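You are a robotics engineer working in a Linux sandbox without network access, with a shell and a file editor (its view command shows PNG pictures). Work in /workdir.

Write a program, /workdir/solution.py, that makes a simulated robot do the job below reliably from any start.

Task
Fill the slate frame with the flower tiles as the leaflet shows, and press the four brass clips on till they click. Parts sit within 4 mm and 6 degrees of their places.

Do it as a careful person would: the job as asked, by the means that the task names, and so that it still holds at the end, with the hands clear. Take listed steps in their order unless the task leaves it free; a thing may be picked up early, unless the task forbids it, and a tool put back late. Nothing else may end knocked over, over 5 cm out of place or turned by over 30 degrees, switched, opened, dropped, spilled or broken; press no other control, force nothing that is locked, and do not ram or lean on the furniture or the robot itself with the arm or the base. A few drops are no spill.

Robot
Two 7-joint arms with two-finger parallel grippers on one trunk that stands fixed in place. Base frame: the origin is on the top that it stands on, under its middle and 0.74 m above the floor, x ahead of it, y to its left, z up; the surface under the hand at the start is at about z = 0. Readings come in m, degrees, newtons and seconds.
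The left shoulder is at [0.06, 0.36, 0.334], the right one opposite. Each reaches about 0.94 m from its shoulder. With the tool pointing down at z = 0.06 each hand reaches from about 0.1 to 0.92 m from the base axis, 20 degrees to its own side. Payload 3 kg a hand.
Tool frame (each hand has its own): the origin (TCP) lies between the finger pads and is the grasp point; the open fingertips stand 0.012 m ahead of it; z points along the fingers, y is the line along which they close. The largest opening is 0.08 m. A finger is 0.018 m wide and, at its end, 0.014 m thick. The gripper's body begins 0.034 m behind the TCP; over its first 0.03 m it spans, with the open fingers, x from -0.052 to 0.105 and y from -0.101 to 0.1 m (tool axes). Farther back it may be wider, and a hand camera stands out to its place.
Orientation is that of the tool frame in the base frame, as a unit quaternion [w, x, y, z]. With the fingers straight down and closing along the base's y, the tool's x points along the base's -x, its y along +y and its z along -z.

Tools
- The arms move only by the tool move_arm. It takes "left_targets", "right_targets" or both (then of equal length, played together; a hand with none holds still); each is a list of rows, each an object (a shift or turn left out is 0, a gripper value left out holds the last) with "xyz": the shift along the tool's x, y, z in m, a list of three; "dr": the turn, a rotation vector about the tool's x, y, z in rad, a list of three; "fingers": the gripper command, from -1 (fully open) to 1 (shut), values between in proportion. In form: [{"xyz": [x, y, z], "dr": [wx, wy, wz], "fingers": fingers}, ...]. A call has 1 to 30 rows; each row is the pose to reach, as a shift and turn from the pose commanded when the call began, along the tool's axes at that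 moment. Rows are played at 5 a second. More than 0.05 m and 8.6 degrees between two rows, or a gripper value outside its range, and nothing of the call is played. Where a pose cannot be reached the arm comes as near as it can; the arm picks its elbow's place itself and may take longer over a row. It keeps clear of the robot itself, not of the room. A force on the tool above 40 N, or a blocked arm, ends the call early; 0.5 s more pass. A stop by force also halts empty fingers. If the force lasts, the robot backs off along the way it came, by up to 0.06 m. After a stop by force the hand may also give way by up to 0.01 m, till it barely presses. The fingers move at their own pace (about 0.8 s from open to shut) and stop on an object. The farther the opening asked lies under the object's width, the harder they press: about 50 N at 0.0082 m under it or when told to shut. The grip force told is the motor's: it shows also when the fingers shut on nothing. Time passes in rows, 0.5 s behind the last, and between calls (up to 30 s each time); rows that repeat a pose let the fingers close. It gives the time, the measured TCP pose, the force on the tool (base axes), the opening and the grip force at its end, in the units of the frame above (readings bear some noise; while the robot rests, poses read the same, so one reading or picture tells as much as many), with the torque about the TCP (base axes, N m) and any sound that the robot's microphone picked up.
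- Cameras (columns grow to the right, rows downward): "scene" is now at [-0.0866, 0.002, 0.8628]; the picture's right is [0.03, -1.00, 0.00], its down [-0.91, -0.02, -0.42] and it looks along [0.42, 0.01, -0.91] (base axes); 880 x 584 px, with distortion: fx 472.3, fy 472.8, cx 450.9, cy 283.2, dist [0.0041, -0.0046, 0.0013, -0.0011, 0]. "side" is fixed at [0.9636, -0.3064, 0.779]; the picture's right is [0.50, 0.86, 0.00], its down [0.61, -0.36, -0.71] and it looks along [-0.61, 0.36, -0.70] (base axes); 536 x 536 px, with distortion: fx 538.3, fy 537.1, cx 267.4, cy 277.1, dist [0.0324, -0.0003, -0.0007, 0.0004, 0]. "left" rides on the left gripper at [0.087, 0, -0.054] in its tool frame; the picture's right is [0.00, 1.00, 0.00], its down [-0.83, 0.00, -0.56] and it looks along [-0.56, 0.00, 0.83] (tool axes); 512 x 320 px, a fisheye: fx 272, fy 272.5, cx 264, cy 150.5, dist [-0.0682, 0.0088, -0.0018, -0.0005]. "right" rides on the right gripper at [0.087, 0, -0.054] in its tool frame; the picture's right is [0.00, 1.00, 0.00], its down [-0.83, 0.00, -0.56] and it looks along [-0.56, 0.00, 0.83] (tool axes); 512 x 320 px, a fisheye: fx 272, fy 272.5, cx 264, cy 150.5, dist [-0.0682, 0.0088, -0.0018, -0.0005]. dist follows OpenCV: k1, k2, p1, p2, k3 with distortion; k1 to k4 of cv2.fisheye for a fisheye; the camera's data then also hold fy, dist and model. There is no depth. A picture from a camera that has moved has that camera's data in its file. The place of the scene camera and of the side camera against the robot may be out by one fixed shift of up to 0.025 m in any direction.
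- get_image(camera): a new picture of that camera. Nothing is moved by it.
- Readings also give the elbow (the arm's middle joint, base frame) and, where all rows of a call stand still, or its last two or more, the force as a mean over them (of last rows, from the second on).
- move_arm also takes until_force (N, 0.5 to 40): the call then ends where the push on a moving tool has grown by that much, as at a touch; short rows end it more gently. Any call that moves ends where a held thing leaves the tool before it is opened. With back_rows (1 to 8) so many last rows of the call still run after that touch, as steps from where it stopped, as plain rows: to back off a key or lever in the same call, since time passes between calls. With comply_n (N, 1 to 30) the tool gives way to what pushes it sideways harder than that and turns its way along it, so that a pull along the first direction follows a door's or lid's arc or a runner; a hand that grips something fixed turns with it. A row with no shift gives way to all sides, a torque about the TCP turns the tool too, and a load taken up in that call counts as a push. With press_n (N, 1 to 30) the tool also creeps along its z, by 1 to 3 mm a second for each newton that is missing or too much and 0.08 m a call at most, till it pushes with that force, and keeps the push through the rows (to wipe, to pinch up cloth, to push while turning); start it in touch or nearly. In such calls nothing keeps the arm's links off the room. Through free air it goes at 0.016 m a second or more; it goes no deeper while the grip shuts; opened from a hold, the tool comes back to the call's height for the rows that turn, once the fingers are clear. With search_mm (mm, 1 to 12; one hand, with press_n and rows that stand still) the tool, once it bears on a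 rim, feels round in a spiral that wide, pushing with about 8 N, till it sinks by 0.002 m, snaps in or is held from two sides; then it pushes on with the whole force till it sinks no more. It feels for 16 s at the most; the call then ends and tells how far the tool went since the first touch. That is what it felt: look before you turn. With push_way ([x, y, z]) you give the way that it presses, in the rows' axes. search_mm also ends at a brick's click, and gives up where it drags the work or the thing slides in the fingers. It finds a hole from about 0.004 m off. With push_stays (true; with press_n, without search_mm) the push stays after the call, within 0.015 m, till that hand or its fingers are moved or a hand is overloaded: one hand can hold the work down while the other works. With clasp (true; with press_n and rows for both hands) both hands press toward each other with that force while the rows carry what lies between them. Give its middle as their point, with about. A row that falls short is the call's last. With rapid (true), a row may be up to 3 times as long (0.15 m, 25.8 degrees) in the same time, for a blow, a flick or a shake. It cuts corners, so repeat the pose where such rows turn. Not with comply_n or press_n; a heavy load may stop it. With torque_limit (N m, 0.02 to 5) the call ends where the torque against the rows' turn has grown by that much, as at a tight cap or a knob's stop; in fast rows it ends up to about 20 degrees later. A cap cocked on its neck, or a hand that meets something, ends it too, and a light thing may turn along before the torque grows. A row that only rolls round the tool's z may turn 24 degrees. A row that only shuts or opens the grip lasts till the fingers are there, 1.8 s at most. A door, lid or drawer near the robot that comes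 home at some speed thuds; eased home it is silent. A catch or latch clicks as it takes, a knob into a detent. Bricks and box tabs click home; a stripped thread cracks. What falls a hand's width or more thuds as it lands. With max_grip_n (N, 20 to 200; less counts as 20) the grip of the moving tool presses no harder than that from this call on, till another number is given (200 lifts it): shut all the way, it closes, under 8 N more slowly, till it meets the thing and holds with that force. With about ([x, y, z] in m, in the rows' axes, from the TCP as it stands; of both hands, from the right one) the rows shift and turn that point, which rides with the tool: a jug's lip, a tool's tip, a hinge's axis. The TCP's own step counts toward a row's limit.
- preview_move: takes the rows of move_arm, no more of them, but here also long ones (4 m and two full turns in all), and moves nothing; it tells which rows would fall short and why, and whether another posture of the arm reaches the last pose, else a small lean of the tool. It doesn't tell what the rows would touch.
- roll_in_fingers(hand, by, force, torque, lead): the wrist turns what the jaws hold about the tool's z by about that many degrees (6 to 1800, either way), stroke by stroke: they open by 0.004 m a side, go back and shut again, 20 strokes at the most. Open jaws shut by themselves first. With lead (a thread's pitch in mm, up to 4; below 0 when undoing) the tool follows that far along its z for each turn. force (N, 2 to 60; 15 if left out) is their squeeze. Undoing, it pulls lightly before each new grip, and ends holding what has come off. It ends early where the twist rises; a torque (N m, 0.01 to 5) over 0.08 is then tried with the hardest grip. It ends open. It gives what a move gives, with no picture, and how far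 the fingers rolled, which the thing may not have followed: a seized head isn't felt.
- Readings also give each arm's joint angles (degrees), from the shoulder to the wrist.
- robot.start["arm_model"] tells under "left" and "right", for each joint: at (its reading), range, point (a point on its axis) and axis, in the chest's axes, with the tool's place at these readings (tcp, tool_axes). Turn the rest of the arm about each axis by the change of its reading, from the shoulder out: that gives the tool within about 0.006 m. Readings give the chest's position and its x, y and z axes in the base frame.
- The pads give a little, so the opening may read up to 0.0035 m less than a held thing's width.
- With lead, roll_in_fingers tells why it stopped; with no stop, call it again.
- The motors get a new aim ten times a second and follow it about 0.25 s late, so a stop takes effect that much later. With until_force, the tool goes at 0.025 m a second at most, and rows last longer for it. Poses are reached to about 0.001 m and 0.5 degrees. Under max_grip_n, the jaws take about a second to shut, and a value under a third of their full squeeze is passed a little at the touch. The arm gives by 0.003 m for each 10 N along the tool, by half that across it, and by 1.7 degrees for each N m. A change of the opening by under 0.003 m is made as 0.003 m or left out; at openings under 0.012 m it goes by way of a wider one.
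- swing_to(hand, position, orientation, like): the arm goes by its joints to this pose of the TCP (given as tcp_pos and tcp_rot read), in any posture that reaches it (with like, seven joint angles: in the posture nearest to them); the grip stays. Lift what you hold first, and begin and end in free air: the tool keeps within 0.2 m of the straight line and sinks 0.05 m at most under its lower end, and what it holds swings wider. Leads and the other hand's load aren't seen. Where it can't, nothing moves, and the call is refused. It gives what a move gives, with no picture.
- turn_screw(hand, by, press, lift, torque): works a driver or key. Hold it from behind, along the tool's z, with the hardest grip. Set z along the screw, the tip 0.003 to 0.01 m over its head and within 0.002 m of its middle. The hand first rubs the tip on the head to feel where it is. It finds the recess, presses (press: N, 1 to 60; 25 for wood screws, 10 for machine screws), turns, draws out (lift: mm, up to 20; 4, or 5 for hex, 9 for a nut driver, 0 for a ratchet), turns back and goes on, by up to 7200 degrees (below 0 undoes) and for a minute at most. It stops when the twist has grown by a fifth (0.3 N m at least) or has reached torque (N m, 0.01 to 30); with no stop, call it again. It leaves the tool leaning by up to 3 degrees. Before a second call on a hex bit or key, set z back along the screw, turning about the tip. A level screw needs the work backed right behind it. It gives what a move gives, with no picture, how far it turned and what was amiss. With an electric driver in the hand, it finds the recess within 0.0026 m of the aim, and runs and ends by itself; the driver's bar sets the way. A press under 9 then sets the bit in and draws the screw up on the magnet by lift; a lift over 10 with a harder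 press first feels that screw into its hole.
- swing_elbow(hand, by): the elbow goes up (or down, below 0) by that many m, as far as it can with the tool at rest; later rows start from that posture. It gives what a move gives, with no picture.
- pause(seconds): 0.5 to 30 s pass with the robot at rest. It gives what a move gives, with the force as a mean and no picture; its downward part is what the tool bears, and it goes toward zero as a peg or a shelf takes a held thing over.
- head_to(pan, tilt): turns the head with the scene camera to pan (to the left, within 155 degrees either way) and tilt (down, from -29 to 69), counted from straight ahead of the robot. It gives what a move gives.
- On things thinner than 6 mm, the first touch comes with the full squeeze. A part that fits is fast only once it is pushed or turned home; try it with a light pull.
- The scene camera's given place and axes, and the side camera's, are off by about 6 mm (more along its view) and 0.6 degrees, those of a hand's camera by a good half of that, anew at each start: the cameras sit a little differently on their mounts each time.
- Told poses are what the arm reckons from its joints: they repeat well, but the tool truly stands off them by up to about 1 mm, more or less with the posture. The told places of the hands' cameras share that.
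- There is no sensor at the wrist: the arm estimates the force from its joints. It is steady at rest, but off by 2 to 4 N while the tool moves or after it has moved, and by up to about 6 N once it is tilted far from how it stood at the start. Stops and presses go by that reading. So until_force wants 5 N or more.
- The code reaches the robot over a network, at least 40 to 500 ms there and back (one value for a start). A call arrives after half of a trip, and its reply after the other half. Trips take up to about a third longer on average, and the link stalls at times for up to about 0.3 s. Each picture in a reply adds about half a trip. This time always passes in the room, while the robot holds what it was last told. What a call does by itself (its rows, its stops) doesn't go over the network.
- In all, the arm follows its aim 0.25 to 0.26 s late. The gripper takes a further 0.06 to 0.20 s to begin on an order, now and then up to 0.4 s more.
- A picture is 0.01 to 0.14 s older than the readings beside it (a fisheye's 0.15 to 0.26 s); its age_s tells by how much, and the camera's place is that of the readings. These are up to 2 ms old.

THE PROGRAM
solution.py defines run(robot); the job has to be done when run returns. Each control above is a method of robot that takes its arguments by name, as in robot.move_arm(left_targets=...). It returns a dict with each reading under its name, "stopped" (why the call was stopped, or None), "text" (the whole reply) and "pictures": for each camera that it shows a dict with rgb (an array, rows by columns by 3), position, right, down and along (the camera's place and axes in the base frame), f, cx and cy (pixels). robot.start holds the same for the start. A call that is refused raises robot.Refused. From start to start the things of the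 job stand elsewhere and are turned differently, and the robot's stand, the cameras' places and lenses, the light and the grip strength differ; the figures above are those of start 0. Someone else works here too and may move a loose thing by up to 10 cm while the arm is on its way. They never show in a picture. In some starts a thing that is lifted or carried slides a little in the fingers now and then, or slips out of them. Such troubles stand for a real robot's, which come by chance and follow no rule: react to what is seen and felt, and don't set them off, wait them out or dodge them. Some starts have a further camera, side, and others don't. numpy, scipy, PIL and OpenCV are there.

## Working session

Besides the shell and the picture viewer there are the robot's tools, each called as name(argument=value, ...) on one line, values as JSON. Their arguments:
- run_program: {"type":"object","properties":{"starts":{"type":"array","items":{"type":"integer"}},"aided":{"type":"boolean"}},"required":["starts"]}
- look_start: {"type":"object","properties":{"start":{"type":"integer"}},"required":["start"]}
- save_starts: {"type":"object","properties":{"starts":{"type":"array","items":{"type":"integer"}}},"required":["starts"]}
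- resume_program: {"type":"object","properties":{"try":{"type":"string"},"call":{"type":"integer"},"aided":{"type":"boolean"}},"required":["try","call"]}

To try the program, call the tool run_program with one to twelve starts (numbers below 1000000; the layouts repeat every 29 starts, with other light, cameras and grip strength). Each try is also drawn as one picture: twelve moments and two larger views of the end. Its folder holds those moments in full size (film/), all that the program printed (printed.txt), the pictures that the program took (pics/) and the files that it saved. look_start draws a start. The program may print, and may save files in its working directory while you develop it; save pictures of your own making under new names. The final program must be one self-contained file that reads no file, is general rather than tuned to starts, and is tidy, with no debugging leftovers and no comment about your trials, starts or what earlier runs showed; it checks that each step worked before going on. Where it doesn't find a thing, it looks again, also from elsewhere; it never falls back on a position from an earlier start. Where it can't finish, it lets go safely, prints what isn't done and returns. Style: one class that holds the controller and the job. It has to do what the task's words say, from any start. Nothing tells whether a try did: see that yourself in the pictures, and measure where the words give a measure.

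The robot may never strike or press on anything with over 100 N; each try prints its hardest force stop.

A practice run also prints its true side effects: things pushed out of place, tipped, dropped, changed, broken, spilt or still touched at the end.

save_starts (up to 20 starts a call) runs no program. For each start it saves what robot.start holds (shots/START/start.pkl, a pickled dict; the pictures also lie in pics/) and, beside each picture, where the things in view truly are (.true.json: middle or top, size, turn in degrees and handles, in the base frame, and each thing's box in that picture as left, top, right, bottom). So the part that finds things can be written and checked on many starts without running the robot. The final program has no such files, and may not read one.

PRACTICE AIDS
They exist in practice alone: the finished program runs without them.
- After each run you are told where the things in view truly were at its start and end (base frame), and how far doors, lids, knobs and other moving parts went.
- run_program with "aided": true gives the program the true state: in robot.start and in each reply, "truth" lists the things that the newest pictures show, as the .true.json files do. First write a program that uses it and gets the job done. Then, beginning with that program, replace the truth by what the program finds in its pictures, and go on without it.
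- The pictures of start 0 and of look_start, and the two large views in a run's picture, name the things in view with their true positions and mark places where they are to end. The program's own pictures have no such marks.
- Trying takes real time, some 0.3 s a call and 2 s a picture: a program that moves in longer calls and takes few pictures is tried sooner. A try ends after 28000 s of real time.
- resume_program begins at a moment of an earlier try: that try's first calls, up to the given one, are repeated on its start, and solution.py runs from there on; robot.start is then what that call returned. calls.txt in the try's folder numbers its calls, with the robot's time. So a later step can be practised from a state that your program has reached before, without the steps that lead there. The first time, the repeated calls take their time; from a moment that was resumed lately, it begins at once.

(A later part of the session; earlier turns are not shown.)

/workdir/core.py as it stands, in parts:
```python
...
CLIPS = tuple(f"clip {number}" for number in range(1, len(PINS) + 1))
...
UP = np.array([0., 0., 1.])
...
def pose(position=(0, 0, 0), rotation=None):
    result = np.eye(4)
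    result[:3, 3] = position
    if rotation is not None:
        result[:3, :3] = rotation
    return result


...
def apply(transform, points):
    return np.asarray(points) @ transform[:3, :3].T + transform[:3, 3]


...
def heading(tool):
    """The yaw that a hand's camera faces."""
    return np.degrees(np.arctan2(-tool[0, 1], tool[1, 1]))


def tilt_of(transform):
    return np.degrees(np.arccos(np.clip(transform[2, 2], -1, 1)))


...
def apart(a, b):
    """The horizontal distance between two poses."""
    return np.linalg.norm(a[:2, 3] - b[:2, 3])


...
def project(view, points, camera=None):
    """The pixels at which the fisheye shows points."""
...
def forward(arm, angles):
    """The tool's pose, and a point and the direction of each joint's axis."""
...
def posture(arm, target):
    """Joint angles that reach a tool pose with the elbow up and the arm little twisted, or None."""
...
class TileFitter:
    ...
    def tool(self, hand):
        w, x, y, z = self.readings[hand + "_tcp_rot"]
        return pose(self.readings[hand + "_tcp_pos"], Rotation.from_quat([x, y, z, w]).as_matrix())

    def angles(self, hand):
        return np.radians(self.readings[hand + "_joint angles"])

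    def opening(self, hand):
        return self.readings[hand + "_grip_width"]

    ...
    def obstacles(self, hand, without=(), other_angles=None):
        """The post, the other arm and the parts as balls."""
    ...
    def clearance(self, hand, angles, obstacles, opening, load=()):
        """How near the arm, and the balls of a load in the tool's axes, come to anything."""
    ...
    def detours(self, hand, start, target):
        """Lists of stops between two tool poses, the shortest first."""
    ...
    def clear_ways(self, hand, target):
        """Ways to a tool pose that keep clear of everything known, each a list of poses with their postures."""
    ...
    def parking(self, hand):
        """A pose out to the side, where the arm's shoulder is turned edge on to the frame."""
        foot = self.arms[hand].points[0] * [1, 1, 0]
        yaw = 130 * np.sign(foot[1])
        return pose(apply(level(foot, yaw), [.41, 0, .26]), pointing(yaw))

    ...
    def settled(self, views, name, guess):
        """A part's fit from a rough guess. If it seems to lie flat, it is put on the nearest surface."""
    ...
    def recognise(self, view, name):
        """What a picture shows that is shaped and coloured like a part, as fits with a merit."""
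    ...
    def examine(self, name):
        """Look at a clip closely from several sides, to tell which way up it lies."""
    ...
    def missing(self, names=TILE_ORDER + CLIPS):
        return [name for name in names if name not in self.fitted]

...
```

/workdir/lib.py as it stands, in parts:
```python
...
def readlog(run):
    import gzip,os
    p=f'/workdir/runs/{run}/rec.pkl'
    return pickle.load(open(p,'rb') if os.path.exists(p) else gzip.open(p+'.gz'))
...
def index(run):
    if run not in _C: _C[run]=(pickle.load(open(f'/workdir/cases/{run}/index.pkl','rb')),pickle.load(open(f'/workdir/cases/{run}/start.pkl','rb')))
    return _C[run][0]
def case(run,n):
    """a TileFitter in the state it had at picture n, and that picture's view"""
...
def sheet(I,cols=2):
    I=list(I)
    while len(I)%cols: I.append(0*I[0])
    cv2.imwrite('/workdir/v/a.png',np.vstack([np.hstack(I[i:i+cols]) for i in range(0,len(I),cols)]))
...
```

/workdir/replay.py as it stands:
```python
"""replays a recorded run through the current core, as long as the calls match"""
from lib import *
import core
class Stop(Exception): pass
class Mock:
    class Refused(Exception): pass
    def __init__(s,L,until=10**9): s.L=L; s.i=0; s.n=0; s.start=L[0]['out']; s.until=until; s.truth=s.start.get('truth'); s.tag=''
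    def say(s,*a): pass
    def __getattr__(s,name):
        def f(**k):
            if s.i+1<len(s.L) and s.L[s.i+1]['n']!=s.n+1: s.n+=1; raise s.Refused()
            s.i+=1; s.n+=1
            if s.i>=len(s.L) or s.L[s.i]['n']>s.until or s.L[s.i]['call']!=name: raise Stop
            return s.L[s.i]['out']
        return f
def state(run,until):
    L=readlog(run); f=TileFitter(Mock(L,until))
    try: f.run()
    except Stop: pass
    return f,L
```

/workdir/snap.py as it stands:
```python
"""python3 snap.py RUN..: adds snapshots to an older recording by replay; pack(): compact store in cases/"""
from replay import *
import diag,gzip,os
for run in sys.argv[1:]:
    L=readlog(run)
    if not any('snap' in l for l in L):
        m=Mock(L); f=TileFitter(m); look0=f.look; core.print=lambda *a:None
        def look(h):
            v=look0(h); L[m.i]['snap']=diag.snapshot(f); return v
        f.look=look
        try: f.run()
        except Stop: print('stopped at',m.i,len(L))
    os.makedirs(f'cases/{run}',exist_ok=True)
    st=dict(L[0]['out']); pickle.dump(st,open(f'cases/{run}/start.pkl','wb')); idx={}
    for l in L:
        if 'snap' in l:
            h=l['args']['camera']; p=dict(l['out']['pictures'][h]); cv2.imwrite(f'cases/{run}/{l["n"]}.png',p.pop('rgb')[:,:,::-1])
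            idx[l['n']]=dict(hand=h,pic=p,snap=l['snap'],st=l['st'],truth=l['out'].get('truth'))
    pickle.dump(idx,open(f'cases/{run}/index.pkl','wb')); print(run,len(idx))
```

run_program(starts=[44,47,52,58], aided=true)

```text
start 44: the program ran to its end; ended at 1820 s after 958 calls; force stops 0; side effects: none; picture: runs/032_start44/film.png
truly, at the start (base frame, m): slate frame middle [0.32, -0.12, 0.028], turned -90.0 degrees; green flower tile middle [0.255, -0.516, 0.028], turned 34.0 degrees; yellow flower tile middle [0.483, -0.007, 0.026], turned 146.0 degrees; blue flower tile middle [0.467, -0.329, 0.028], turned 127.0 degrees; pink flower tile middle [0.198, 0.207, 0.023], turned 16.0 degrees; red flower tile middle [0.318, -0.352, 0.026], turned 167.0 degrees; teal flower tile middle [0.409, 0.235, 0.028], turned 105.0 degrees; orange flower tile middle [0.264, 0.079, 0.026], turned -50.0 degrees; purple flower tile middle [0.449, -0.442, 0.028], turned 17.0 degrees; brass clip middle [0.473, 0.101, 0.02], turned -144.0 degrees; brass clip middle [0.455, -0.135, 0.02], turned 173.0 degrees; brass clip middle [0.508, -0.172, 0.02], turned 139.0 degrees; brass clip middle [0.523, -0.223, 0.02], turned 180.0 degrees; tile panel leaflet middle [0.652, -0.12, 0.133], turned -90.0 degrees; panel ware board middle [0.375, -0.12, 0.006], turned -90.0 degrees; rubber stamp middle [0.848, -0.31, 0.179], turned -90.0 degrees
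truly, at the end (base frame, m): slate frame middle [0.32, -0.12, 0.028], turned -90.0 degrees; green flower tile middle [0.296, -0.04, 0.044], turned -89.0 degrees; yellow flower tile middle [0.296, -0.094, 0.042], turned -89.0 degrees; blue flower tile middle [0.295, -0.149, 0.044], turned -90.0 degrees; pink flower tile middle [0.295, -0.201, 0.042], turned -90.0 degrees; red flower tile middle [0.344, -0.04, 0.042], turned -90.0 degrees; teal flower tile middle [0.345, -0.093, 0.044], turned -90.0 degrees; orange flower tile middle [0.344, -0.148, 0.042], turned -90.0 degrees; purple flower tile middle [0.347, -0.202, 0.044], turned -90.0 degrees; brass clip middle [0.256, -0.064, 0.045], turned -163.0 degrees; brass clip middle [0.384, -0.176, 0.045], turned -159.0 degrees; brass clip middle [0.341, 0.058, 0.023], turned 127.0 degrees; brass clip middle [0.256, -0.176, 0.045], turned 180.0 degrees
clip 1: it slipped out of the fingers
clip 1: it slipped out of the fingers
clip 1: it slipped out of the fingers
clip 1: it lies otherwise than was thought
clip 2: it slipped out of the fingers
clip 1: it lies otherwise than was thought
clip 1: it lies otherwise than was thought
clip 1: it lies otherwise than was thought
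clip 1: it lies otherwise than was thought
Not done: clip 1

start 47: the program ran to its end; ended at 2537 s after 1242 calls; force stops 0; side effects: none; picture: runs/032_start47/film.png
truly, at the start (base frame, m): slate frame middle [0.32, -0.12, 0.028], turned -90.0 degrees; green flower tile middle [0.241, -0.447, 0.028], turned -108.0 degrees; yellow flower tile middle [0.435, 0.081, 0.026], turned -123.0 degrees; blue flower tile middle [0.498, -0.321, 0.028], turned 129.0 degrees; pink flower tile middle [0.247, 0.191, 0.026], turned -154.0 degrees; red flower tile middle [0.188, -0.325, 0.022], turned -68.0 degrees; teal flower tile middle [0.386, 0.229, 0.028], turned -155.0 degrees; orange flower tile middle [0.178, 0.074, 0.02], turned -122.0 degrees; purple flower tile middle [0.458, -0.434, 0.028], turned 121.0 degrees; brass clip middle [0.473, -0.24, 0.02], turned -103.0 degrees; brass clip middle [0.395, -0.34, 0.02], turned -54.0 degrees; brass clip middle [0.501, -0.124, 0.02], turned -23.0 degrees; brass clip middle [0.438, -0.174, 0.02], turned 35.0 degrees; tile panel leaflet middle [0.652, -0.12, 0.133], turned -90.0 degrees; rubber stamp middle [0.848, -0.31, 0.179], turned -90.0 degrees; panel ware board middle [0.375, -0.12, 0.006], turned -90.0 degrees
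truly, at the end (base frame, m): slate frame middle [0.32, -0.12, 0.028], turned -90.0 degrees; green flower tile middle [0.298, -0.04, 0.044], turned -90.0 degrees; yellow flower tile middle [0.297, -0.094, 0.042], turned -90.0 degrees; blue flower tile middle [0.296, -0.149, 0.044], turned -90.0 degrees; pink flower tile middle [0.296, -0.201, 0.042], turned -90.0 degrees; red flower tile middle [0.344, -0.039, 0.042], turned -90.0 degrees; teal flower tile middle [0.344, -0.094, 0.044], turned -90.0 degrees; orange flower tile middle [0.345, -0.149, 0.042], turned -90.0 degrees; purple flower tile middle [0.347, -0.202, 0.044], turned -90.0 degrees; brass clip middle [0.256, -0.064, 0.045], turned 1.0 degrees; brass clip middle [0.256, -0.176, 0.045], turned 38.0 degrees; brass clip middle [0.504, 0.021, 0.023], turned 165.0 degrees; brass clip middle [0.384, -0.176, 0.045], turned 164.0 degrees
clip 1: it slipped out of the fingers
clip 1: no hand has room to take it
clip 1: no hand has room to take it
clip 1: no hand has room to take it
clip 1: no hand has room to take it
clip 2: it slipped out of the fingers
clip 3: it slipped out of the fingers
clip 4: it slipped out of the fingers
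clip 1: no hand has room to take it
clip 1: no hand has room to take it
clip 1: no hand has room to take it
clip 1: no hand has room to take it
clip 1: no hand has room to take it
clip 1: no hand has room to take it
Not done: clip 1

start 52: the program ran to its end; ended at 1356 s after 802 calls; force stops 0; side effects: none; picture: runs/032_start52/film.png
truly, at the start (base frame, m): slate frame middle [0.32, 0.03, 0.028], turned -90.0 degrees; green flower tile middle [0.277, -0.312, 0.028], turned 45.0 degrees; yellow flower tile middle [0.326, 0.254, 0.026], turned -43.0 degrees; blue flower tile middle [0.435, -0.173, 0.028], turned 91.0 degrees; pink flower tile middle [0.248, 0.364, 0.026], turned -96.0 degrees; red flower tile middle [0.17, -0.1, 0.014], turned -165.0 degrees; teal flower tile middle [0.496, 0.251, 0.028], turned 90.0 degrees; orange flower tile middle [0.175, 0.263, 0.014], turned -30.0 degrees; purple flower tile middle [0.427, -0.358, 0.028], turned 170.0 degrees; brass clip middle [0.488, 0.118, 0.02], turned -106.0 degrees; brass clip middle [0.437, 0.053, 0.02], turned 8.0 degrees; brass clip middle [0.33, -0.169, 0.02], turned 50.0 degrees; brass clip middle [0.506, 0.013, 0.02], turned -62.0 degrees; rubber stamp middle [0.848, -0.16, 0.179], turned -90.0 degrees; ink pad middle [0.888, -0.07, 0.147], turned 0.0 degrees; tile panel leaflet middle [0.659, 0.044, 0.133], turned -91.0 degrees
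truly, at the end (base frame, m): slate frame middle [0.32, 0.03, 0.028], turned -90.0 degrees; green flower tile middle [0.297, 0.11, 0.044], turned -90.0 degrees; yellow flower tile middle [0.296, 0.056, 0.042], turned -90.0 degrees; blue flower tile middle [0.296, 0.0, 0.044], turned -89.0 degrees; pink flower tile middle [0.295, -0.051, 0.042], turned -90.0 degrees; red flower tile middle [0.344, 0.109, 0.042], turned -90.0 degrees; teal flower tile middle [0.344, 0.057, 0.044], turned -90.0 degrees; orange flower tile middle [0.344, 0.001, 0.042], turned -90.0 degrees; purple flower tile middle [0.348, -0.051, 0.044], turned -90.0 degrees; brass clip middle [0.256, 0.086, 0.045], turned 77.0 degrees; brass clip middle [0.384, -0.026, 0.045], turned 72.0 degrees; brass clip middle [0.256, -0.026, 0.045], turned 109.0 degrees; brass clip middle [0.384, 0.086, 0.045], turned -77.0 degrees
purple: it isn't where it was
clip 1: it slipped out of the fingers
clip 1: it slipped out of the fingers
clip 1: it slipped out of the fingers
clip 1: it slipped out of the fingers
All tiles and clips are fitted.

start 58: the program ran to its end; ended at 2289 s after 1291 calls; force stops 0; side effects: none; picture: runs/032_start58/film.png
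truly, at the start (base frame, m): slate frame middle [0.32, -0.07, 0.028], turned -90.0 degrees; green flower tile middle [0.246, -0.388, 0.028], turned 119.0 degrees; yellow flower tile middle [0.369, 0.125, 0.026], turned -125.0 degrees; blue flower tile middle [0.324, -0.281, 0.028], turned 29.0 degrees; pink flower tile middle [0.245, 0.289, 0.026], turned 37.0 degrees; red flower tile middle [0.169, -0.217, 0.019], turned -114.0 degrees; teal flower tile middle [0.385, 0.343, 0.028], turned -144.0 degrees; orange flower tile middle [0.177, -0.075, 0.021], turned 137.0 degrees; purple flower tile middle [0.499, -0.325, 0.028], turned 143.0 degrees; brass clip middle [0.441, -0.108, 0.02], turned -125.0 degrees; brass clip middle [0.51, -0.005, 0.02], turned -92.0 degrees; brass clip middle [0.501, -0.223, 0.02], turned 124.0 degrees; brass clip middle [0.503, -0.105, 0.02], turned -64.0 degrees; rubber stamp middle [0.848, -0.26, 0.179], turned -90.0 degrees; tile panel leaflet middle [0.652, -0.07, 0.133], turned -90.0 degrees; delivery note middle [0.883, -0.48, 0.14], its own corners [[0.809, -0.585, 0.14], [0.957, -0.585, 0.14], [0.957, -0.375, 0.14], [0.809, -0.375, 0.14]], 100% lying open
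truly, at the end (base frame, m): slate frame middle [0.32, -0.07, 0.028], turned -90.0 degrees; green flower tile middle [0.297, 0.01, 0.044], turned -90.0 degrees; yellow flower tile middle [0.296, -0.043, 0.042], turned -90.0 degrees; blue flower tile middle [0.297, -0.099, 0.044], turned -90.0 degrees; pink flower tile middle [0.296, -0.15, 0.042], turned -90.0 degrees; red flower tile middle [0.344, 0.011, 0.042], turned -90.0 degrees; teal flower tile middle [0.345, -0.041, 0.044], turned -90.0 degrees; orange flower tile middle [0.344, -0.097, 0.042], turned -90.0 degrees; purple flower tile middle [0.347, -0.151, 0.044], turned -90.0 degrees; brass clip middle [0.506, 0.075, 0.023], turned 166.0 degrees; brass clip middle [0.548, -0.032, 0.016], turned -123.0 degrees; brass clip middle [0.256, -0.126, 0.045], turned 125.0 degrees; brass clip middle [0.384, -0.126, 0.045], turned -75.0 degrees; panel ware board middle [0.375, -0.07, 0.006], turned -90.0 degrees; tile panel leaflet middle [0.652, -0.07, 0.133], turned -90.0 degrees; ink pad middle [0.888, -0.17, 0.147], turned 0.0 degrees
orange: it isn't in its place
orange: it isn't in its place
clip 1: it slipped out of the fingers
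clip 1: it slipped out of the fingers
clip 1: it slipped out of the fingers
clip 1: no hand has room to take it
clip 1: it isn't where it was
clip 1: it isn't where it was
clip 2: it slipped out of the fingers
clip 2: no hand has room to take it
clip 3: no hand has room to take it
clip 3: it isn't where it was
clip 3: it isn't where it was
clip 3: it isn't where it was
clip 3: it isn't where it was
clip 3: it lies otherwise than was thought
clip 1: no hand has room to take it
clip 1: no hand has room to take it
clip 1: no hand has room to take it
clip 1: no hand has room to take it
clip 1: no hand has room to take it
clip 1: no hand has room to take it
clip 3: it lies otherwise than was thought
clip 3: no clear way was found
clip 3: no clear way was found
clip 3: no clear way was found
clip 3: no clear way was found
clip 3: no clear way was found
right arm: no clear way was found
right arm: no clear way was found
Not done: clip 1, clip 3
```

```bash
cd /workdir && ls runs | tail -5 && OMP_NUM_THREADS=1 python3 snap.py 032_start44 032_start47 032_start52 032_start58 && cat tr.sh && grep -E "DROP|PRINT|^plan clip|# find_again.*clip|# take.*clip|#   clip 1" runs/032_start44/trace.txt | cut -c1-170
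```

```text
031_start70
032_start44
032_start47
032_start52
032_start58
032_start44 246
032_start47 322
032_start52 197
032_start58 331
#!/bin/sh
# tr.sh RUN pattern before after [nth]
f=$(ls -d /workdir/runs/$1*|head -1)/trace.txt
n=$(grep -n -- "$2" $f | sed -n "${5:-1}p" | cut -d: -f1)
sed -n "$((n-$3)),$((n+$4))p" $f | sed -e "s/, /,/g; s/  */ /g; s/'until_force'/uf/; s/stopped: //; s/stops so far: [0-9]*,the hardest at [0-9]* N//; s/the force on the tool changed by as much as was asked.*/TOUCH/; s/the force on the tool passed its limit.*/LIMIT/" | cut -c1-${W:-230}
#   clip 1 [ 508. -172.   12.] ERR [-0.3 -0.   0. ] dyaw 0.0 tilt 0/0
plan clip 1 ('left', 345, 0)
# find_again 0.3s clip 1 lastsup 0.85 ERR [-0.8 -0.3  0. ] dyaw 0.0 tilt 0/0
# find_again 0.1s clip 1 lastsup 0.98 ERR [-0.8 -0.3 -0. ] dyaw 0.0 tilt 0/0
# take 1.0s clip 1 sup 0.91 held [ 0.13 -0.23 16.8 ] head -15.2 tilt 0.2 ERR [-1.  -0.6  0. ] dyaw 0.0 tilt 0/0
DROP clip 1 [ 507.3 -171.9  130.2]
PRINT clip 1: it slipped out of the fingers
#   clip 1 [ 533. -157.   12.] ERR [ 0.1 -0.6  0. ] dyaw 0.0 tilt 0/0
plan clip 1 ('left', 0, -12)
# find_again 0.2s clip 1 lastsup 0.88 ERR [-0.2 -0.7 -0. ] dyaw 0.0 tilt 0/0
# find_again 0.1s clip 1 lastsup 0.97 ERR [-0.5 -0.7 -0. ] dyaw 0.0 tilt 0/0
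# take 0.9s clip 1 sup 1.00 held [ 5.17 -0.24 16.5 ] head -0.0 tilt 11.9 ERR [-1.5  0.1 -0.2] dyaw 0.0 tilt 0/0
plan clip 1 ('left', 345, 0)
# find_again 0.2s clip 1 lastsup 0.98 ERR [-1.  -0.5  0. ] dyaw 0.0 tilt 0/0
# find_again 0.1s clip 1 lastsup 1.00 ERR [-0.9 -0.7 -0. ] dyaw 0.0 tilt 0/0
# take 0.3s clip 1 sup 1.00 held [ 0.59 -0.31 16.7 ] head -15.1 tilt 0.2 ERR [-0.3  0.2 -0. ] dyaw 0.0 tilt 0/0
DROP clip 1 [478.9   0.8 130.2]
PRINT clip 1: it slipped out of the fingers
#   clip 1 [446. -23.  27.] ERR [-5.6 -3.9 12.4] dyaw 0.0 tilt 115/117
plan clip 1 ('right', 0, 100)
# find_again 0.1s clip 1 lastsup 0.82 ERR [-5.1 -3.6 11.3] dyaw 0.0 tilt 116/117
# find_again 0.0s clip 1 lastsup 0.74 ERR [-6.4 -4.5  9.8] dyaw 0.0 tilt 113/117
# take 0.2s clip 1 sup 0.89 held [-2.7   0.74  6.08] head 0.2 tilt 99.9 ERR [-6.7 -6.6 10. ] dyaw 0.0 tilt 113/116
plan clip 1 ('left', 255, 0)
# find_again 0.2s clip 1 lastsup 1.00 ERR [-0.1  0.2  0. ] dyaw 0.0 tilt 0/0
# find_again 0.0s clip 1 lastsup 0.94 ERR [-0.1  0.4  0. ] dyaw 0.0 tilt 0/0
# take 0.3s clip 1 sup 0.55 held [ 0.56 -0.28 16.5 ] head -105.0 tilt 0.2 ERR [-0.2  0.8 -0. ] dyaw 0.0 tilt 0/0
DROP clip 1 [440.9  46.2 129.6]
PRINT clip 1: it slipped out of the fingers
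#   clip 1 [429.  22.  22.] ERR [ 0.2  0.  10.4] dyaw 0.0 tilt 0/180
plan clip 1 ('right', 195, 0)
# find_again 0.3s clip 1 lastsup 0.88 ERR [ 0.3  0.2 15.1] dyaw 0.0 tilt 180/180
PRINT clip 1: it lies otherwise than was thought
plan clip 2 ('right', 150, 0)
# find_again 0.2s clip 2 lastsup 0.90 ERR [-0.1  1.   0. ] dyaw 0.0 tilt 0/0
# find_again 0.1s clip 2 lastsup 0.82 ERR [-0.1  0.7 -0. ] dyaw 0.0 tilt 0/0
# take 0.3s clip 2 sup 0.90 held [-0.43  0.19 16.7 ] head 150.2 tilt 0.1 ERR [-0.8  0.1  0. ] dyaw 0.0 tilt 0/0
DROP clip 2 [ 455.2 -135.1  130.1]
PRINT clip 2: it slipped out of the fingers
#   clip 1 [429.  21.  23.] ERR [ 0.  -0.7 11.1] dyaw 0.0 tilt 0/180
plan clip 2 ('right', 315, 0)
# find_again 0.2s clip 2 lastsup 1.00 ERR [-0.2  0.7  0. ] dyaw 0.0 tilt 0/0
# find_again 0.1s clip 2 lastsup 0.99 ERR [-0.1  0.8 -0. ] dyaw 0.0 tilt 0/0
# take 0.3s clip 2 sup 1.00 held [-0.95  0.22 16.5 ] head -44.9 tilt 0.2 ERR [ 0.6 -0.6  0. ] dyaw 0.0 tilt 0/0
plan clip 3 ('left', 15, 0)
# find_again 0.2s clip 3 lastsup 1.00 ERR [-0.5 -0.4  0. ] dyaw 0.0 tilt 0/0
# find_again 0.0s clip 3 lastsup 1.00 ERR [-0.6 -0.4 -0. ] dyaw 0.0 tilt 0/0
# take 0.5s clip 3 sup 1.00 held [ 0.56 -0.22 17.  ] head 14.8 tilt 0.2 ERR [-1.  -1.2  0. ] dyaw 0.0 tilt 0/0
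plan clip 4 ('left', 0, 0)
# find_again 0.1s clip 4 lastsup 0.92 ERR [-0.4 -0.6  0. ] dyaw 0.0 tilt 0/0
# find_again 0.0s clip 4 lastsup 0.95 ERR [-0.6 -0.5 -0. ] dyaw 0.0 tilt 0/0
# take 0.3s clip 4 sup 1.00 held [ 1.04 -0.32 16.4 ] head -0.0 tilt 0.1 ERR [-1.2 -0.7 -0. ] dyaw 0.0 tilt 0/0
plan clip 1 ('left', 210, 0)
# find_again 0.2s clip 1 lastsup 1.00 ERR [ 1.3  0.3 12.6] dyaw 0.0 tilt 117/180
PRINT clip 1: it lies otherwise than was thought
plan clip 1 ('right', 15, 0)
# find_again 0.2s clip 1 lastsup 1.00 ERR [ 1.2  0.5 14.9] dyaw 0.0 tilt 179/180
PRINT clip 1: it lies otherwise than was thought
plan clip 1 ('left', 15, 0)
# find_again 0.2s clip 1 lastsup 0.98 ERR [ 0.8 -0.4 13.9] dyaw 0.0 tilt 179/180
PRINT clip 1: it lies otherwise than was thought
plan clip 1 ('left', 180, 0)
# find_again 0.2s clip 1 lastsup 1.00 ERR [ 1.5 -0.4 13.2] dyaw 0.0 tilt 116/180
PRINT clip 1: it lies otherwise than was thought
plan clip 1 ('right', 120, 168)
# find_again 0.2s clip 1 lastsup 0.56 ERR [-0.2 -0.2 14.6] dyaw 0.0 tilt 177/180
# find_again 0.0s clip 1 lastsup 0.86 ERR [ 0.7  0.2 15.6] dyaw 0.0 tilt 178/180
# take 0.8s clip 1 sup 0.84 held [-0.37  0.28  4.34] head 120.0 tilt 167.9 ERR [ 0.2 -0.1 15.7] dyaw 0.0 tilt 178/180
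plan clip 1 ('left', 345, 180)
# find_again 0.2s clip 1 lastsup 0.98 ERR [ 0.5 -0.3 14. ] dyaw 0.0 tilt 179/180
# find_again 0.0s clip 1 lastsup 0.97 ERR [-0.1 -0.2 14.9] dyaw 0.0 tilt 179/180
# take 0.3s clip 1 sup 1.00 held [ 0.26 -0.56  4.56] head -15.0 tilt 179.8 ERR [-0.4 -0.7 14.9] dyaw 0.0 tilt 179/179
PRINT Not done: clip 1
```

```bash
cd /workdir && grep -E "DROP|PRINT|^plan clip|# find_again.*clip|# take.*clip|#   clip [13]" runs/032_start58/trace.txt | cut -c1-150 | tail -62; W=170 ./tr.sh 032_start58 "no clear way" 22 6
```

```text
#   clip 3 [552. -28.  -0.] ERR [ 3.5  4.  -8. ] dyaw 0.0 tilt 0/39
plan clip 2 ('left', 0, 0)
# find_again 0.2s clip 2 lastsup 0.35 ERR [0.  0.9 0. ] dyaw 0.0 tilt 0/0
# find_again 0.1s clip 2 lastsup 0.92 ERR [ 0.2  0.7 -0. ] dyaw 0.0 tilt 0/0
# take 0.8s clip 2 sup 1.00 held [ 0.5   0.58 16.5 ] head -0.2 tilt 0.3 ERR [-0.4  1.1  0. ] dyaw 0.0 tilt 0/0
PRINT clip 3: no hand has room to take it
#   clip 1 [507.  68.  22.] ERR [ 1.  -7.   6.9] dyaw 0.0 tilt 126/117
#   clip 3 [551. -29.   0.] ERR [ 2.9  3.3 -8. ] dyaw 0.0 tilt 0/39
plan clip 3 ('left', 0, -24)
# find_again diag KeyError('clip 3')
PRINT clip 3: it isn't where it was
#   clip 1 [506.  67.  24.] ERR [-0.3 -7.9  8.7] dyaw 0.0 tilt 115/117
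#   clip 3 [553. -28.   0.] ERR [ 5.   4.3 -8. ] dyaw 0.0 tilt 0/39
plan clip 3 ('right', 0, -24)
# find_again diag KeyError('clip 3')
PRINT clip 3: it isn't where it was
#   clip 1 [507.  68.  22.] ERR [ 0.8 -6.5  6.7] dyaw 0.0 tilt 125/117
#   clip 3 [552. -24.   0.] ERR [ 4.5  7.5 -8. ] dyaw 0.0 tilt 0/39
plan clip 3 ('left', 0, -24)
# find_again diag KeyError('clip 3')
PRINT clip 3: it isn't where it was
#   clip 1 [507.  69.  23.] ERR [ 1.2 -5.7  7.6] dyaw 0.0 tilt 114/117
#   clip 3 [553. -28.   0.] ERR [ 4.6  4.4 -8. ] dyaw 0.0 tilt 0/39
plan clip 3 ('right', 0, -24)
# find_again diag KeyError('clip 3')
PRINT clip 3: it isn't where it was
#   clip 1 [506.  69.  22.] ERR [ 0.2 -5.9  7. ] dyaw 0.0 tilt 125/117
#   clip 3 [552. -28.   0.] ERR [ 4.2  4.5 -8. ] dyaw 0.0 tilt 0/39
plan clip 3 ('left', 180, 36)
# find_again 0.2s clip 3 lastsup 1.00 ERR [-2.5  0.3 -8. ] dyaw 0.0 tilt 0/39
PRINT clip 3: it lies otherwise than was thought
plan clip 4 ('left', 0, 0)
# find_again 0.1s clip 4 lastsup 1.00 ERR [0.4 0.5 0. ] dyaw 0.0 tilt 0/0
# find_again 0.0s clip 4 lastsup 1.00 ERR [ 0.2  0.5 -0. ] dyaw 0.0 tilt 0/0
# take 0.3s clip 4 sup 1.00 held [ 1.1   0.61 16.2 ] head 0.0 tilt 0.3 ERR [-0.5  0.6 -0. ] dyaw 0.0 tilt 0/0
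PRINT clip 1: no hand has room to take it
#   clip 1 [506.  69.  23.] ERR [-0.2 -6.4  7.6] dyaw 0.0 tilt 125/117
#   clip 3 [553. -26.   0.] ERR [ 4.7  6.1 -8. ] dyaw 0.0 tilt 0/39
PRINT clip 1: no hand has room to take it
#   clip 1 [505.  69.  21.] ERR [-0.8 -6.4  5.7] dyaw 0.0 tilt 125/117
#   clip 3 [553. -27.   0.] ERR [ 4.6  4.7 -8. ] dyaw 0.0 tilt 0/39
PRINT clip 1: no hand has room to take it
#   clip 1 [506.  69.  23.] ERR [-0.1 -6.4  8.2] dyaw 0.0 tilt 125/117
#   clip 3 [551. -27.   0.] ERR [ 3.1  4.8 -8. ] dyaw 0.0 tilt 0/39
PRINT clip 1: no hand has room to take it
#   clip 1 [506.  69.  23.] ERR [ 0.5 -6.4  8.1] dyaw 0.0 tilt 114/117
#   clip 3 [553. -27.   0.] ERR [ 4.7  4.6 -8. ] dyaw 0.0 tilt 0/39
PRINT clip 1: no hand has room to take it
#   clip 1 [506.  68.  23.] ERR [ 0.4 -6.7  8.1] dyaw 0.0 tilt 125/117
#   clip 3 [550. -27.   0.] ERR [ 1.5  4.8 -8. ] dyaw 0.0 tilt 0/39
PRINT clip 1: no hand has room to take it
plan clip 3 ('right', 180, 36)
# find_again 0.3s clip 3 lastsup 0.96 ERR [-1.4 -8.1 12.7] dyaw 0.0 tilt 115/117
PRINT clip 3: it lies otherwise than was thought
PRINT clip 3: no clear way was found
PRINT clip 3: no clear way was found
PRINT clip 3: no clear way was found
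PRINT clip 3: no clear way was found
PRINT clip 3: no clear way was found
PRINT right arm: no clear way was found
PRINT right arm: no clear way was found
PRINT Not done: clip 1, clip 3
1270 2257.6 swing r [0.5269,-0.047,0.0801] F [0.8,1.6,1.8] w 0.0797 0.1 
pic 1271
1272 2258.9 swing r [0.5273,-0.0471,0.1401] F [1.5,1.0,2.5] w 0.0797 0.0 
1273 2262.4 swing r [0.4891,-0.0494,0.1403] F [0.7,0.5,3.2] w 0.0797 0.1 
1274 2263.6 swing r [0.4891,-0.0496,0.0799] F [0.7,-0.2,2.6] w 0.0797 0.0 
pic 1275
1276 2264.7 swing r [0.4892,-0.0486,0.1048] F [0.5,0.1,2.0] w 0.0797 0.1 
1277 2267.3 swing r [0.4925,-0.0679,0.0801] F [-0.2,-0.2,2.0] w 0.0797 0.0 
pic 1278
# plan 2.1s clip 3
plan clip 3 ('right',180,36)
1280 2272.1 move_ r [0.4925,-0.0678,0.0801] F [-0.2,-0.1,2.0] w 0.0294 0.0 
1281 2274.6 swing r [0.3797,-0.1796,0.2201] F [0.7,0.7,0.8] w 0.0294 0.1 
1282 2277.2 swing r [0.5074,-0.0318,0.0809] F [1.0,0.0,1.9] w 0.0294 0.1 
pic 1283
# find_again 0.3s clip 3 lastsup 0.96 ERR [-1.4 -8.1 12.7] dyaw 0.0 tilt 115/117
# take diag AttributeError("'NoneType' object has no attribute 'name'")
PRINT clip 3: it lies otherwise than was thought
1284 2278.8 move_ r [0.5073,-0.032,0.0807] F [1.1,-0.1,1.8] w 0.0294 0.1 
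1285 2280.3 move_ r [0.4892,-0.0321,0.1054] F [1.2,-1.7,1.4] w 0.0294 0.0 
1286 2281.5 move_ r [0.4757,-0.0318,0.1241] F [1.3,-0.4,2.1] w 0.0294 0.1 
1287 2282.7 move_ l [-0.2031,0.6745,0.2598] F [2.8,0.4,-0.6] w 0.0797 0.1 
PRINT clip 3: no clear way was found
1288 2284.2 move_ l [-0.2031,0.6745,0.2598] F [2.8,0.4,-0.5] w 0.0797 0.0 
PRINT clip 3: no clear way was found
1289 2285.7 move_ l [-0.2031,0.6745,0.2598] F [2.8,0.3,-0.5] w 0.0797 0.2 
PRINT clip 3: no clear way was found
1290 2287.2 move_ l [-0.2031,0.6745,0.2598] F [2.9,0.4,-0.5] w 0.0797 0.0 
PRINT clip 3: no clear way was found
```

```bash
cd /workdir && grep -E "DROP|PRINT|^plan clip|# take.*clip|#   clip [1]" runs/032_start47/trace.txt | cut -c1-150 | head -24; grep -E "^(seat|check|gap) orange|PRINT orange" runs/032_start58/trace.txt; grep -E "DROP|PRINT|^plan clip|#   clip [1]" runs/032_start52/trace.txt | cut -c1-150 | head -24
```

```text
#   clip 1 [ 502. -124.   12.] ERR [ 1.4 -0.3  0. ] dyaw 0.0 tilt 0/0
plan clip 1 ('right', 0, 0)
# take 0.4s clip 1 sup 1.00 held [ 0.1   0.11 16.8 ] head 0.1 tilt 0.1 ERR [ 0.9 -0.2  0. ] dyaw 0.0 tilt 0/0
DROP clip 1 [ 501.9 -124.1  130.1]
PRINT clip 1: it slipped out of the fingers
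#   clip 1 [ 492. -105.   20.] ERR [ 1.4 -1.   8.3] dyaw 0.0 tilt 0/180
plan clip 1 ('left', 270, 180)
# take 1.0s clip 1 sup 1.00 held [ 0.65 -0.02  4.55] head -90.1 tilt 179.9 ERR [ 0.1 -0.2 15.9] dyaw 0.0 tilt 179/180
PRINT clip 1: no hand has room to take it
#   clip 1 [503.  15.  24.] ERR [-0.6 -6.5  8.8] dyaw 0.0 tilt 119/116
PRINT clip 1: no hand has room to take it
#   clip 1 [503.  14.  25.] ERR [-0.5 -6.5  9.8] dyaw 0.0 tilt 117/116
PRINT clip 1: no hand has room to take it
#   clip 1 [503.  15.  25.] ERR [-1.1 -6.2  9.6] dyaw 0.0 tilt 128/116
PRINT clip 1: no hand has room to take it
plan clip 2 ('left', 180, 0)
# take 0.8s clip 2 sup 1.00 held [-2.26  0.15 16.5 ] head -180.0 tilt 0.3 ERR [-1.5  0.1 -0. ] dyaw 0.0 tilt 0/0
DROP clip 2 [ 438.6 -173.5  129.6]
PRINT clip 2: it slipped out of the fingers
#   clip 1 [503.  15.  25.] ERR [-0.7 -6.3  9.6] dyaw 0.0 tilt 126/116
plan clip 2 ('left', 135, 180)
# take 0.8s clip 2 sup 0.96 held [-1.19 -0.    4.39] head 135.0 tilt 179.8 ERR [ 1.3  0.3 18.1] dyaw 0.0 tilt 180/180
plan clip 2 ('right', 0, 130)
# take 0.4s clip 2 sup 0.97 held [-2.2   0.    4.99] head -0.1 tilt 130.0 ERR [ 5.1  5.6 10.6] dyaw 0.0 tilt 116/117
gap orange [0.8 0.3 2.9] 0.002938008179396847
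gap orange [ 1.3 -0.6  2.8] 0.00283763926324003
gap orange [-8.9  0.4  3.2] 0.003230586689880733
seat orange 0.52 [-1.8  0.   0.   0.  -0.  -0.7]
PRINT orange: it isn't in its place
check orange 0.98 [-1.8 -5.8  0.3  1.  -0.5 -2.3]
PRINT orange: it isn't in its place
gap orange [ 0.2 -0.8 -1.3] -0.0012948066431203442
seat orange 1.0 [-1.4  0.1  0.  -0.  -0.  -0.1]
check orange 0.99 [-1.   0.1 -0.6 -0.4  0.1 -0.2]
check orange 1.0 [-1.3 -0.1  0.1 -0.3 -0.5 -0.2]
check orange 0.99 [-1.3  0.4  0.3 -0.2 -0.4 -0.3]
check orange 0.99 [-0.7  0.2 -0.4 -0.2 -0.6 -0.2]
check orange 1.0 [-1.2  0.2  0.8  0.2 -0.5 -0.2]
check orange 1.0 [-1.6  0.1  0.6 -0.5 -0.4 -0.4]
check orange 0.99 [-0.9  0.1 -0.6 -0.4 -0.5 -0.2]
check orange 0.99 [-1.1  0.1  0.2 -0.6 -0.6 -0.2]
check orange 0.99 [-1.1  0.3 -0.1 -0.1 -0.3 -0.2]
#   clip 1 [433.  50.  22.] ERR [-3.6 -2.8 10.1] dyaw 0.0 tilt 139/0
PRINT purple: it isn't where it was
#   clip 1 [436.  51.  12.] ERR [-0.9 -1.8  0. ] dyaw 0.0 tilt 0/0
plan clip 1 ('left', 180, 0)
DROP clip 1 [437.5  52.5 130.1]
PRINT clip 1: it slipped out of the fingers
#   clip 1 [487. 117.  12.] ERR [-1.2 -0.5  0. ] dyaw 0.0 tilt 0/0
plan clip 1 ('right', 330, 0)
DROP clip 1 [488.6 118.3 129.9]
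PRINT clip 1: it slipped out of the fingers
#   clip 1 [457. 176.  12.] ERR [-1.7 -1.8  0. ] dyaw 0.0 tilt 0/0
plan clip 1 ('right', 0, 0)
DROP clip 1 [458.7 178.5 129.6]
PRINT clip 1: it slipped out of the fingers
#   clip 1 [436. 208.  27.] ERR [-8.1  0.8 12.4] dyaw 0.0 tilt 114/117
plan clip 1 ('left', 0, 106)
plan clip 1 ('left', 15, 0)
DROP clip 1 [470.8 -81.1 129.6]
PRINT clip 1: it slipped out of the fingers
#   clip 1 [513.   1.   0.] ERR [  7.  -12.4 -12. ] dyaw 0.0 tilt 0/0
plan clip 1 ('right', 15, 0)
plan clip 2 ('right', 180, 0)
plan clip 3 ('right', 30, 0)
plan clip 4 ('left', 120, 0)
```

```bash
cd /workdir && cat > g1.py <<'EOF'
from lib import *
L=readlog('032_start58'); f,v=case('032_start58',1283); f.readings.update(L[-1]['st']); h='right'
print({k:(p[:3,3]*1e3).round() for k,p in f.parts.items() if 'clip' in k}, f.leaflet[0,3])
print(np.degrees(f.angles(h)), f.tool(h)[:3,3], heading(f.tool(h)), tilt_of(f.tool(h)))
print(np.degrees(posture(f.arms[h],f.tool(h))), np.degrees(posture(f.arms[h],f.parking(h))))
O=f.obstacles(h); print('room',f.clearance(h,f.angles(h),O,f.opening(h)), f.clearance(h,posture(f.arms[h],f.parking(h)),O,f.opening(h)))
print(len(list(f.clear_ways(h,f.parking(h)))))
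for l in L[-14:]: print(l['n'],l['call'],l['args'].get('hand'),l['st']['right_joint angles'])
EOF
python3 g1.py; tail -22 runs/032_start58/trace.txt | cut -c1-200
```

```text
{'clip 2': array([ 385., -125.,   36.]), 'clip 4': array([ 257., -126.,   36.]), 'clip 3': array([545., -32.,  12.])} 0.5589828087249676
[ 105.6   35.1  -56.8  145.8   13.4   -7.3 -134.2] [ 0.48 -0.03  0.12] -179.89107801963607 143.89091374444962
[ 48.95  15.69 -11.83 135.67 -91.65  18.27 -54.86] [-129.99  -18.14    0.    149.73   -0.     48.42    0.  ]
room 0.03486103498440227 0.22918895551974172
0
1278 get_image None [29.5, 21.7, 4.1, 132.7, -3.5, 25.7, -182.6]
1279 preview_move None [29.5, 21.7, 4.1, 132.7, -3.5, 25.7, -182.6]
1280 move_arm None [29.5, 21.7, 4.1, 132.7, -3.5, 25.7, -182.5]
1281 swing_to right [29.3, -21.5, 0.2, 159.8, 0.2, 41.5, -189.8]
1282 swing_to right [91.1, 40.7, -45.6, 139.7, 12.0, -11.5, -133.7]
1283 get_image None [91.1, 40.7, -45.6, 139.7, 12.0, -11.5, -133.7]
1284 move_arm None [91.1, 40.7, -45.6, 139.7, 12.0, -11.6, -133.7]
1285 move_arm None [98.8, 37.3, -51.4, 143.4, 12.8, -9.4, -134.0]
1286 move_arm None [105.6, 35.1, -56.8, 145.9, 13.4, -7.3, -134.2]
1287 move_arm None [105.6, 35.1, -56.8, 145.8, 13.4, -7.3, -134.2]
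1288 move_arm None [105.6, 35.1, -56.8, 145.8, 13.4, -7.3, -134.2]
1289 move_arm None [105.6, 35.1, -56.8, 145.8, 13.4, -7.3, -134.2]
1290 move_arm None [105.6, 35.1, -56.8, 145.8, 13.4, -7.3, -134.2]
1291 move_arm None [105.6, 35.1, -56.8, 145.8, 13.4, -7.3, -134.2]
1281 2274.6 swing r [0.3797, -0.1796, 0.2201] F [0.7, 0.7, 0.8] w 0.0294 0.1  
1282 2277.2 swing r [0.5074, -0.0318, 0.0809] F [1.0, 0.0, 1.9] w 0.0294 0.1  
pic 1283
# find_again 0.3s clip 3 lastsup 0.96 ERR [-1.4 -8.1 12.7] dyaw 0.0 tilt 115/117
# take diag AttributeError("'NoneType' object has no attribute 'name'")
PRINT clip 3: it lies otherwise than was thought
1284 2278.8 move_ r [0.5073, -0.032, 0.0807] F [1.1, -0.1, 1.8] w 0.0294 0.1  
1285 2280.3 move_ r [0.4892, -0.0321, 0.1054] F [1.2, -1.7, 1.4] w 0.0294 0.0  
1286 2281.5 move_ r [0.4757, -0.0318, 0.1241] F [1.3, -0.4, 2.1] w 0.0294 0.1  
1287 2282.7 move_ l [-0.2031, 0.6745, 0.2598] F [2.8, 0.4, -0.6] w 0.0797 0.1  
PRINT clip 3: no clear way was found
1288 2284.2 move_ l [-0.2031, 0.6745, 0.2598] F [2.8, 0.4, -0.5] w 0.0797 0.0  
PRINT clip 3: no clear way was found
1289 2285.7 move_ l [-0.2031, 0.6745, 0.2598] F [2.8, 0.3, -0.5] w 0.0797 0.2  
PRINT clip 3: no clear way was found
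1290 2287.2 move_ l [-0.2031, 0.6745, 0.2598] F [2.9, 0.4, -0.5] w 0.0797 0.0  
PRINT clip 3: no clear way was found
1291 2288.7 move_ l [-0.2031, 0.6745, 0.2598] F [2.9, 0.4, -0.5] w 0.0797 0.1  
PRINT clip 3: no clear way was found
PRINT right arm: no clear way was found
PRINT right arm: no clear way was found
PRINT Not done: clip 1, clip 3
```

```bash
cd /workdir && cat >> g1.py <<'EOF'
arm=f.arms[h]; first=f.angles(h)
for k,stops in enumerate(f.detours(h,f.tool(h),f.parking(h))):
    P=[first]+[posture(arm,s) for s in stops]+[posture(arm,f.parking(h))]
    if any(p is None for p in P): continue
    out=[]
    for a,b in zip(P,P[1:]):
        W=np.linspace(a,b,25); out.append('(%.0f z%.0f)'%(1e3*min(f.clearance(h,q,O,.03) for q in W),1e3*min(forward(arm,q)[0][2,3] for q in W)))
    if k<40: print(k,*out,end='; ')
EOF
python3 g1.py | tail -1
```

```text
0 (-20 z93); 1 (35 z75) (-4 z149); 2 (-21 z96) (222 z260); 3 (35 z75) (-4 z149) (222 z260); 4 (35 z81) (10 z184); 5 (-23 z99) (214 z260); 6 (35 z81) (11 z184) (214 z260); 7 (35 z87) (32 z244); 8 (-28 z105) (206 z260); 9 (35 z87) (37 z244) (206 z260); 10 (35 z86) (39 z220); 11 (35 z86) (42 z220); 12 (35 z81) (127 z184) (43 z220) (214 z260); 13 (35 z81) (127 z184) (45 z220) (214 z260); 14 (35 z88) (147 z220) (45 z220) (205 z260); 15 (35 z88) (145 z220) (47 z220) (205 z260); 16 (34 z88) (121 z220); 17 (35 z88) (113 z220); 18 (35 z81) (125 z184) (123 z220) (214 z260); 19 (35 z81) (125 z184) (115 z220) (214 z260); 20 (35 z88) (144 z220) (124 z220) (205 z260); 21 (35 z88) (145 z220) (116 z220) (205 z260); 22 (12 z75) (79 z154); 23 (-12 z97) (195 z260); 24 (12 z75) (79 z154) (195 z260); 25 (35 z76) (79 z154) (79 z154) (195 z290) (221 z260); 26 (35 z89) (123 z224); 27 (-17 z104) (187 z260); 28 (35 z89) (139 z224) (187 z260);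 29 (35 z85) (145 z224) (139 z224) (187 z360) (208 z260); 30 (35 z101) (152 z260); 31 (-28 z110) (185 z260); 32 (35 z101) (159 z324) (185 z260); 33 (35 z93) (183 z324) (159 z324) (185 z460) (204 z260); 34 (29 z73) (52 z154); 35 (-25 z96) (229 z260); 36 (29 z73) (48 z154) (229 z260); 37 (35 z76) (87 z154) (48 z154) (221 z290) (221 z260); 38 (35 z87) (75 z224); 39 (-31 z103) (218 z260); 
```

```bash
cd /workdir
cat > ex.py <<'EOF'
"""replays recorded examine() looks: python3 ex.py [core module]"""
import sys,os,importlib,collections
sys.modules['core']=importlib.import_module(sys.argv[1] if len(sys.argv)>1 else 'core')
from lib import *
from multiprocessing import Pool
def setup(run,ns):
    f,v=case(run,ns[0]); V=[case(run,n)[1] for n in ns]
    c=np.mean([w.tool[:2,3] for w in V],0); name=min([k for k in f.missing(CLIPS) if k in f.parts],key=lambda k:np.hypot(*(f.parts[k][:2,3]-c)))
    T=min([t for w in V for t in w.truth if 'clip' in t['name']],key=lambda t:np.hypot(*(f.parts[name][:2,3]-t['centre'][:2])))
    f.look_round=lambda *a:V; f.set_fingers=lambda *a:None
    return f,V,name,T
def job(a):
    f,V,name,T=setup(*a); f.examine(name); p=f.parts.get(name)
    return (a[0],a[1][0],len(V),T['tilt'],None if p is None else round(tilt_of(p)),None if p is None else ((apply(p,UP*.008)-T['centre'])*1e3).round(1))
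def jobs():
    J=[]
    for run in sorted(os.listdir('cases')):
        fresh=True
        for n,c in index(run).items():
            if 'examine' not in c['snap']['stack']: fresh=True; continue
            if fresh: J.append((run,[])); fresh=False
            J[-1][1].append(n)
    return J
if __name__=='__main__':
    R=Pool(2).map(job,jobs(),1); bad=[r for r in R if r[4] is None or abs(r[3]-r[4])>15 or np.linalg.norm(r[5])>5]
    print(len(R),'bad',len(bad),collections.Counter(round(r[3]/20)*20 for r in R))
    for r in bad: print('  ',*r)
EOF
time OMP_NUM_THREADS=1 python3 ex.py
```

```text
56 bad 13 Counter({120: 22, 0: 16, 180: 10, 40: 8})
   032_start44 582 5 180 0 [-0.1 -0.4 12.5]
   032_start44 748 5 180 0 [ 0.2 -0.5 12.2]
   032_start44 783 5 180 0 [ 0.3 -0.6 11.9]
   032_start44 819 5 180 0 [-0.  -0.7 12.3]
   032_start44 854 5 180 0 [ 0.1 -0.6 12.2]
   032_start58 585 3 39 0 [-3.5 -0.5 -8. ]
   032_start58 624 3 39 0 [-3.1 -0.7  4. ]
   032_start58 677 3 39 0 [-3.7 -0.6  4. ]
   032_start58 904 3 39 0 [-3.  -0.5  4. ]
   032_start58 957 3 39 0 [-3.2 -1.   4. ]
   032_start58 990 3 39 0 [-3.  -1.1  4. ]
   032_start58 1024 3 39 0 [-3.  -0.4  4. ]
   032_start58 1057 3 39 0 [-3.4 -0.8  4. ]
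real	0m52.296s
user	1m36.230s
sys	0m1.904s
```

```bash
cd /workdir && cat > g2.py <<'EOF'
from ex import *
J=[j for j in jobs() if j[1][0] in (582,624) and j[0] in('032_start44','032_start58')]
I=[]
for a in J[:1]+J[-1:]:
    f,V,name,T=setup(*a); c=np.array(T['centre']); del f.parts[name]
    for v in V[:4]:
        x,y=project(v,c).astype(int); im=cv2.copyMakeBorder(np.clip(v.rgb*min(2.5,150/np.percentile(v.rgb,70)),0,255).astype('u1'),60,60,60,60,0)[y:y+120,x:x+120,::-1]
        I.append(cv2.resize(im,None,fx=2.5,fy=2.5,interpolation=cv2.INTER_CUBIC))
    for v in V:
        for r in f.recognise(v,name):
            if apart(r.pose,pose(c))<.04:
                m=f.settled(V,name,r.pose); print(a[0],v.n,'tilt %.0f z %.0f sup %.2f merit %.2f -> tilt %.0f z %.0f sup %.2f'%(tilt_of(r.pose),r.pose[2,3]*1e3,r.support,r.merit,tilt_of(m.pose),m.pose[2,3]*1e3,m.support))
sheet(I,4)
EOF
python3 g2.py
```

```text
032_start44 582 tilt 179 z 26 sup 1.00 merit 0.84 -> tilt 177 z 28 sup 0.91
032_start44 582 tilt 0 z 12 sup 0.98 merit 0.82 -> tilt 0 z 12 sup 0.25
032_start44 582 tilt 125 z 25 sup 0.98 merit 0.79 -> tilt 124 z 27 sup 0.72
032_start44 582 tilt 125 z 25 sup 0.98 merit 0.78 -> tilt 127 z 28 sup 0.70
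032_start44 584 tilt 178 z 26 sup 1.00 merit 0.84 -> tilt 177 z 28 sup 0.91
032_start44 584 tilt 0 z 12 sup 0.98 merit 0.82 -> tilt 0 z 22 sup 0.53
032_start44 584 tilt 124 z 25 sup 0.98 merit 0.79 -> tilt 124 z 27 sup 0.65
032_start44 584 tilt 124 z 25 sup 0.96 merit 0.75 -> tilt 124 z 27 sup 0.66
032_start44 586 tilt 179 z 26 sup 1.00 merit 0.84 -> tilt 177 z 28 sup 0.91
032_start44 586 tilt 127 z 25 sup 1.00 merit 0.81 -> tilt 126 z 27 sup 0.66
032_start44 586 tilt 127 z 25 sup 0.98 merit 0.78 -> tilt 125 z 27 sup 0.66
032_start44 586 tilt 0 z 12 sup 0.92 merit 0.76 -> tilt 0 z 23 sup 0.65
032_start44 588 tilt 179 z 26 sup 0.96 merit 0.80 -> tilt 177 z 28 sup 0.91
032_start44 588 tilt 0 z 24 sup 0.94 merit 0.78 -> tilt 0 z 24 sup 0.91
032_start44 588 tilt 125 z 27 sup 0.94 merit 0.75 -> tilt 131 z 28 sup 0.58
032_start44 588 tilt 124 z 26 sup 0.94 merit 0.73 -> tilt 128 z 28 sup 0.65
032_start44 590 tilt 0 z 29 sup 0.98 merit 0.83 -> tilt 0 z 24 sup 0.91
032_start44 590 tilt 126 z 31 sup 1.00 merit 0.81 -> tilt 151 z 28 sup 0.66
032_start44 590 tilt 178 z 32 sup 0.96 merit 0.79 -> tilt 177 z 28 sup 0.91
032_start44 590 tilt 127 z 31 sup 1.00 merit 0.79 -> tilt 157 z 28 sup 0.69
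032_start58 624 tilt 0 z 0 sup 0.58 merit 0.29 -> tilt 0 z 0 sup 0.25
032_start58 628 tilt 0 z 0 sup 0.79 merit 0.68 -> tilt 0 z 12 sup 0.60
032_start58 631 tilt 0 z 12 sup 0.56 merit 0.48 -> tilt 0 z 12 sup 0.60
```

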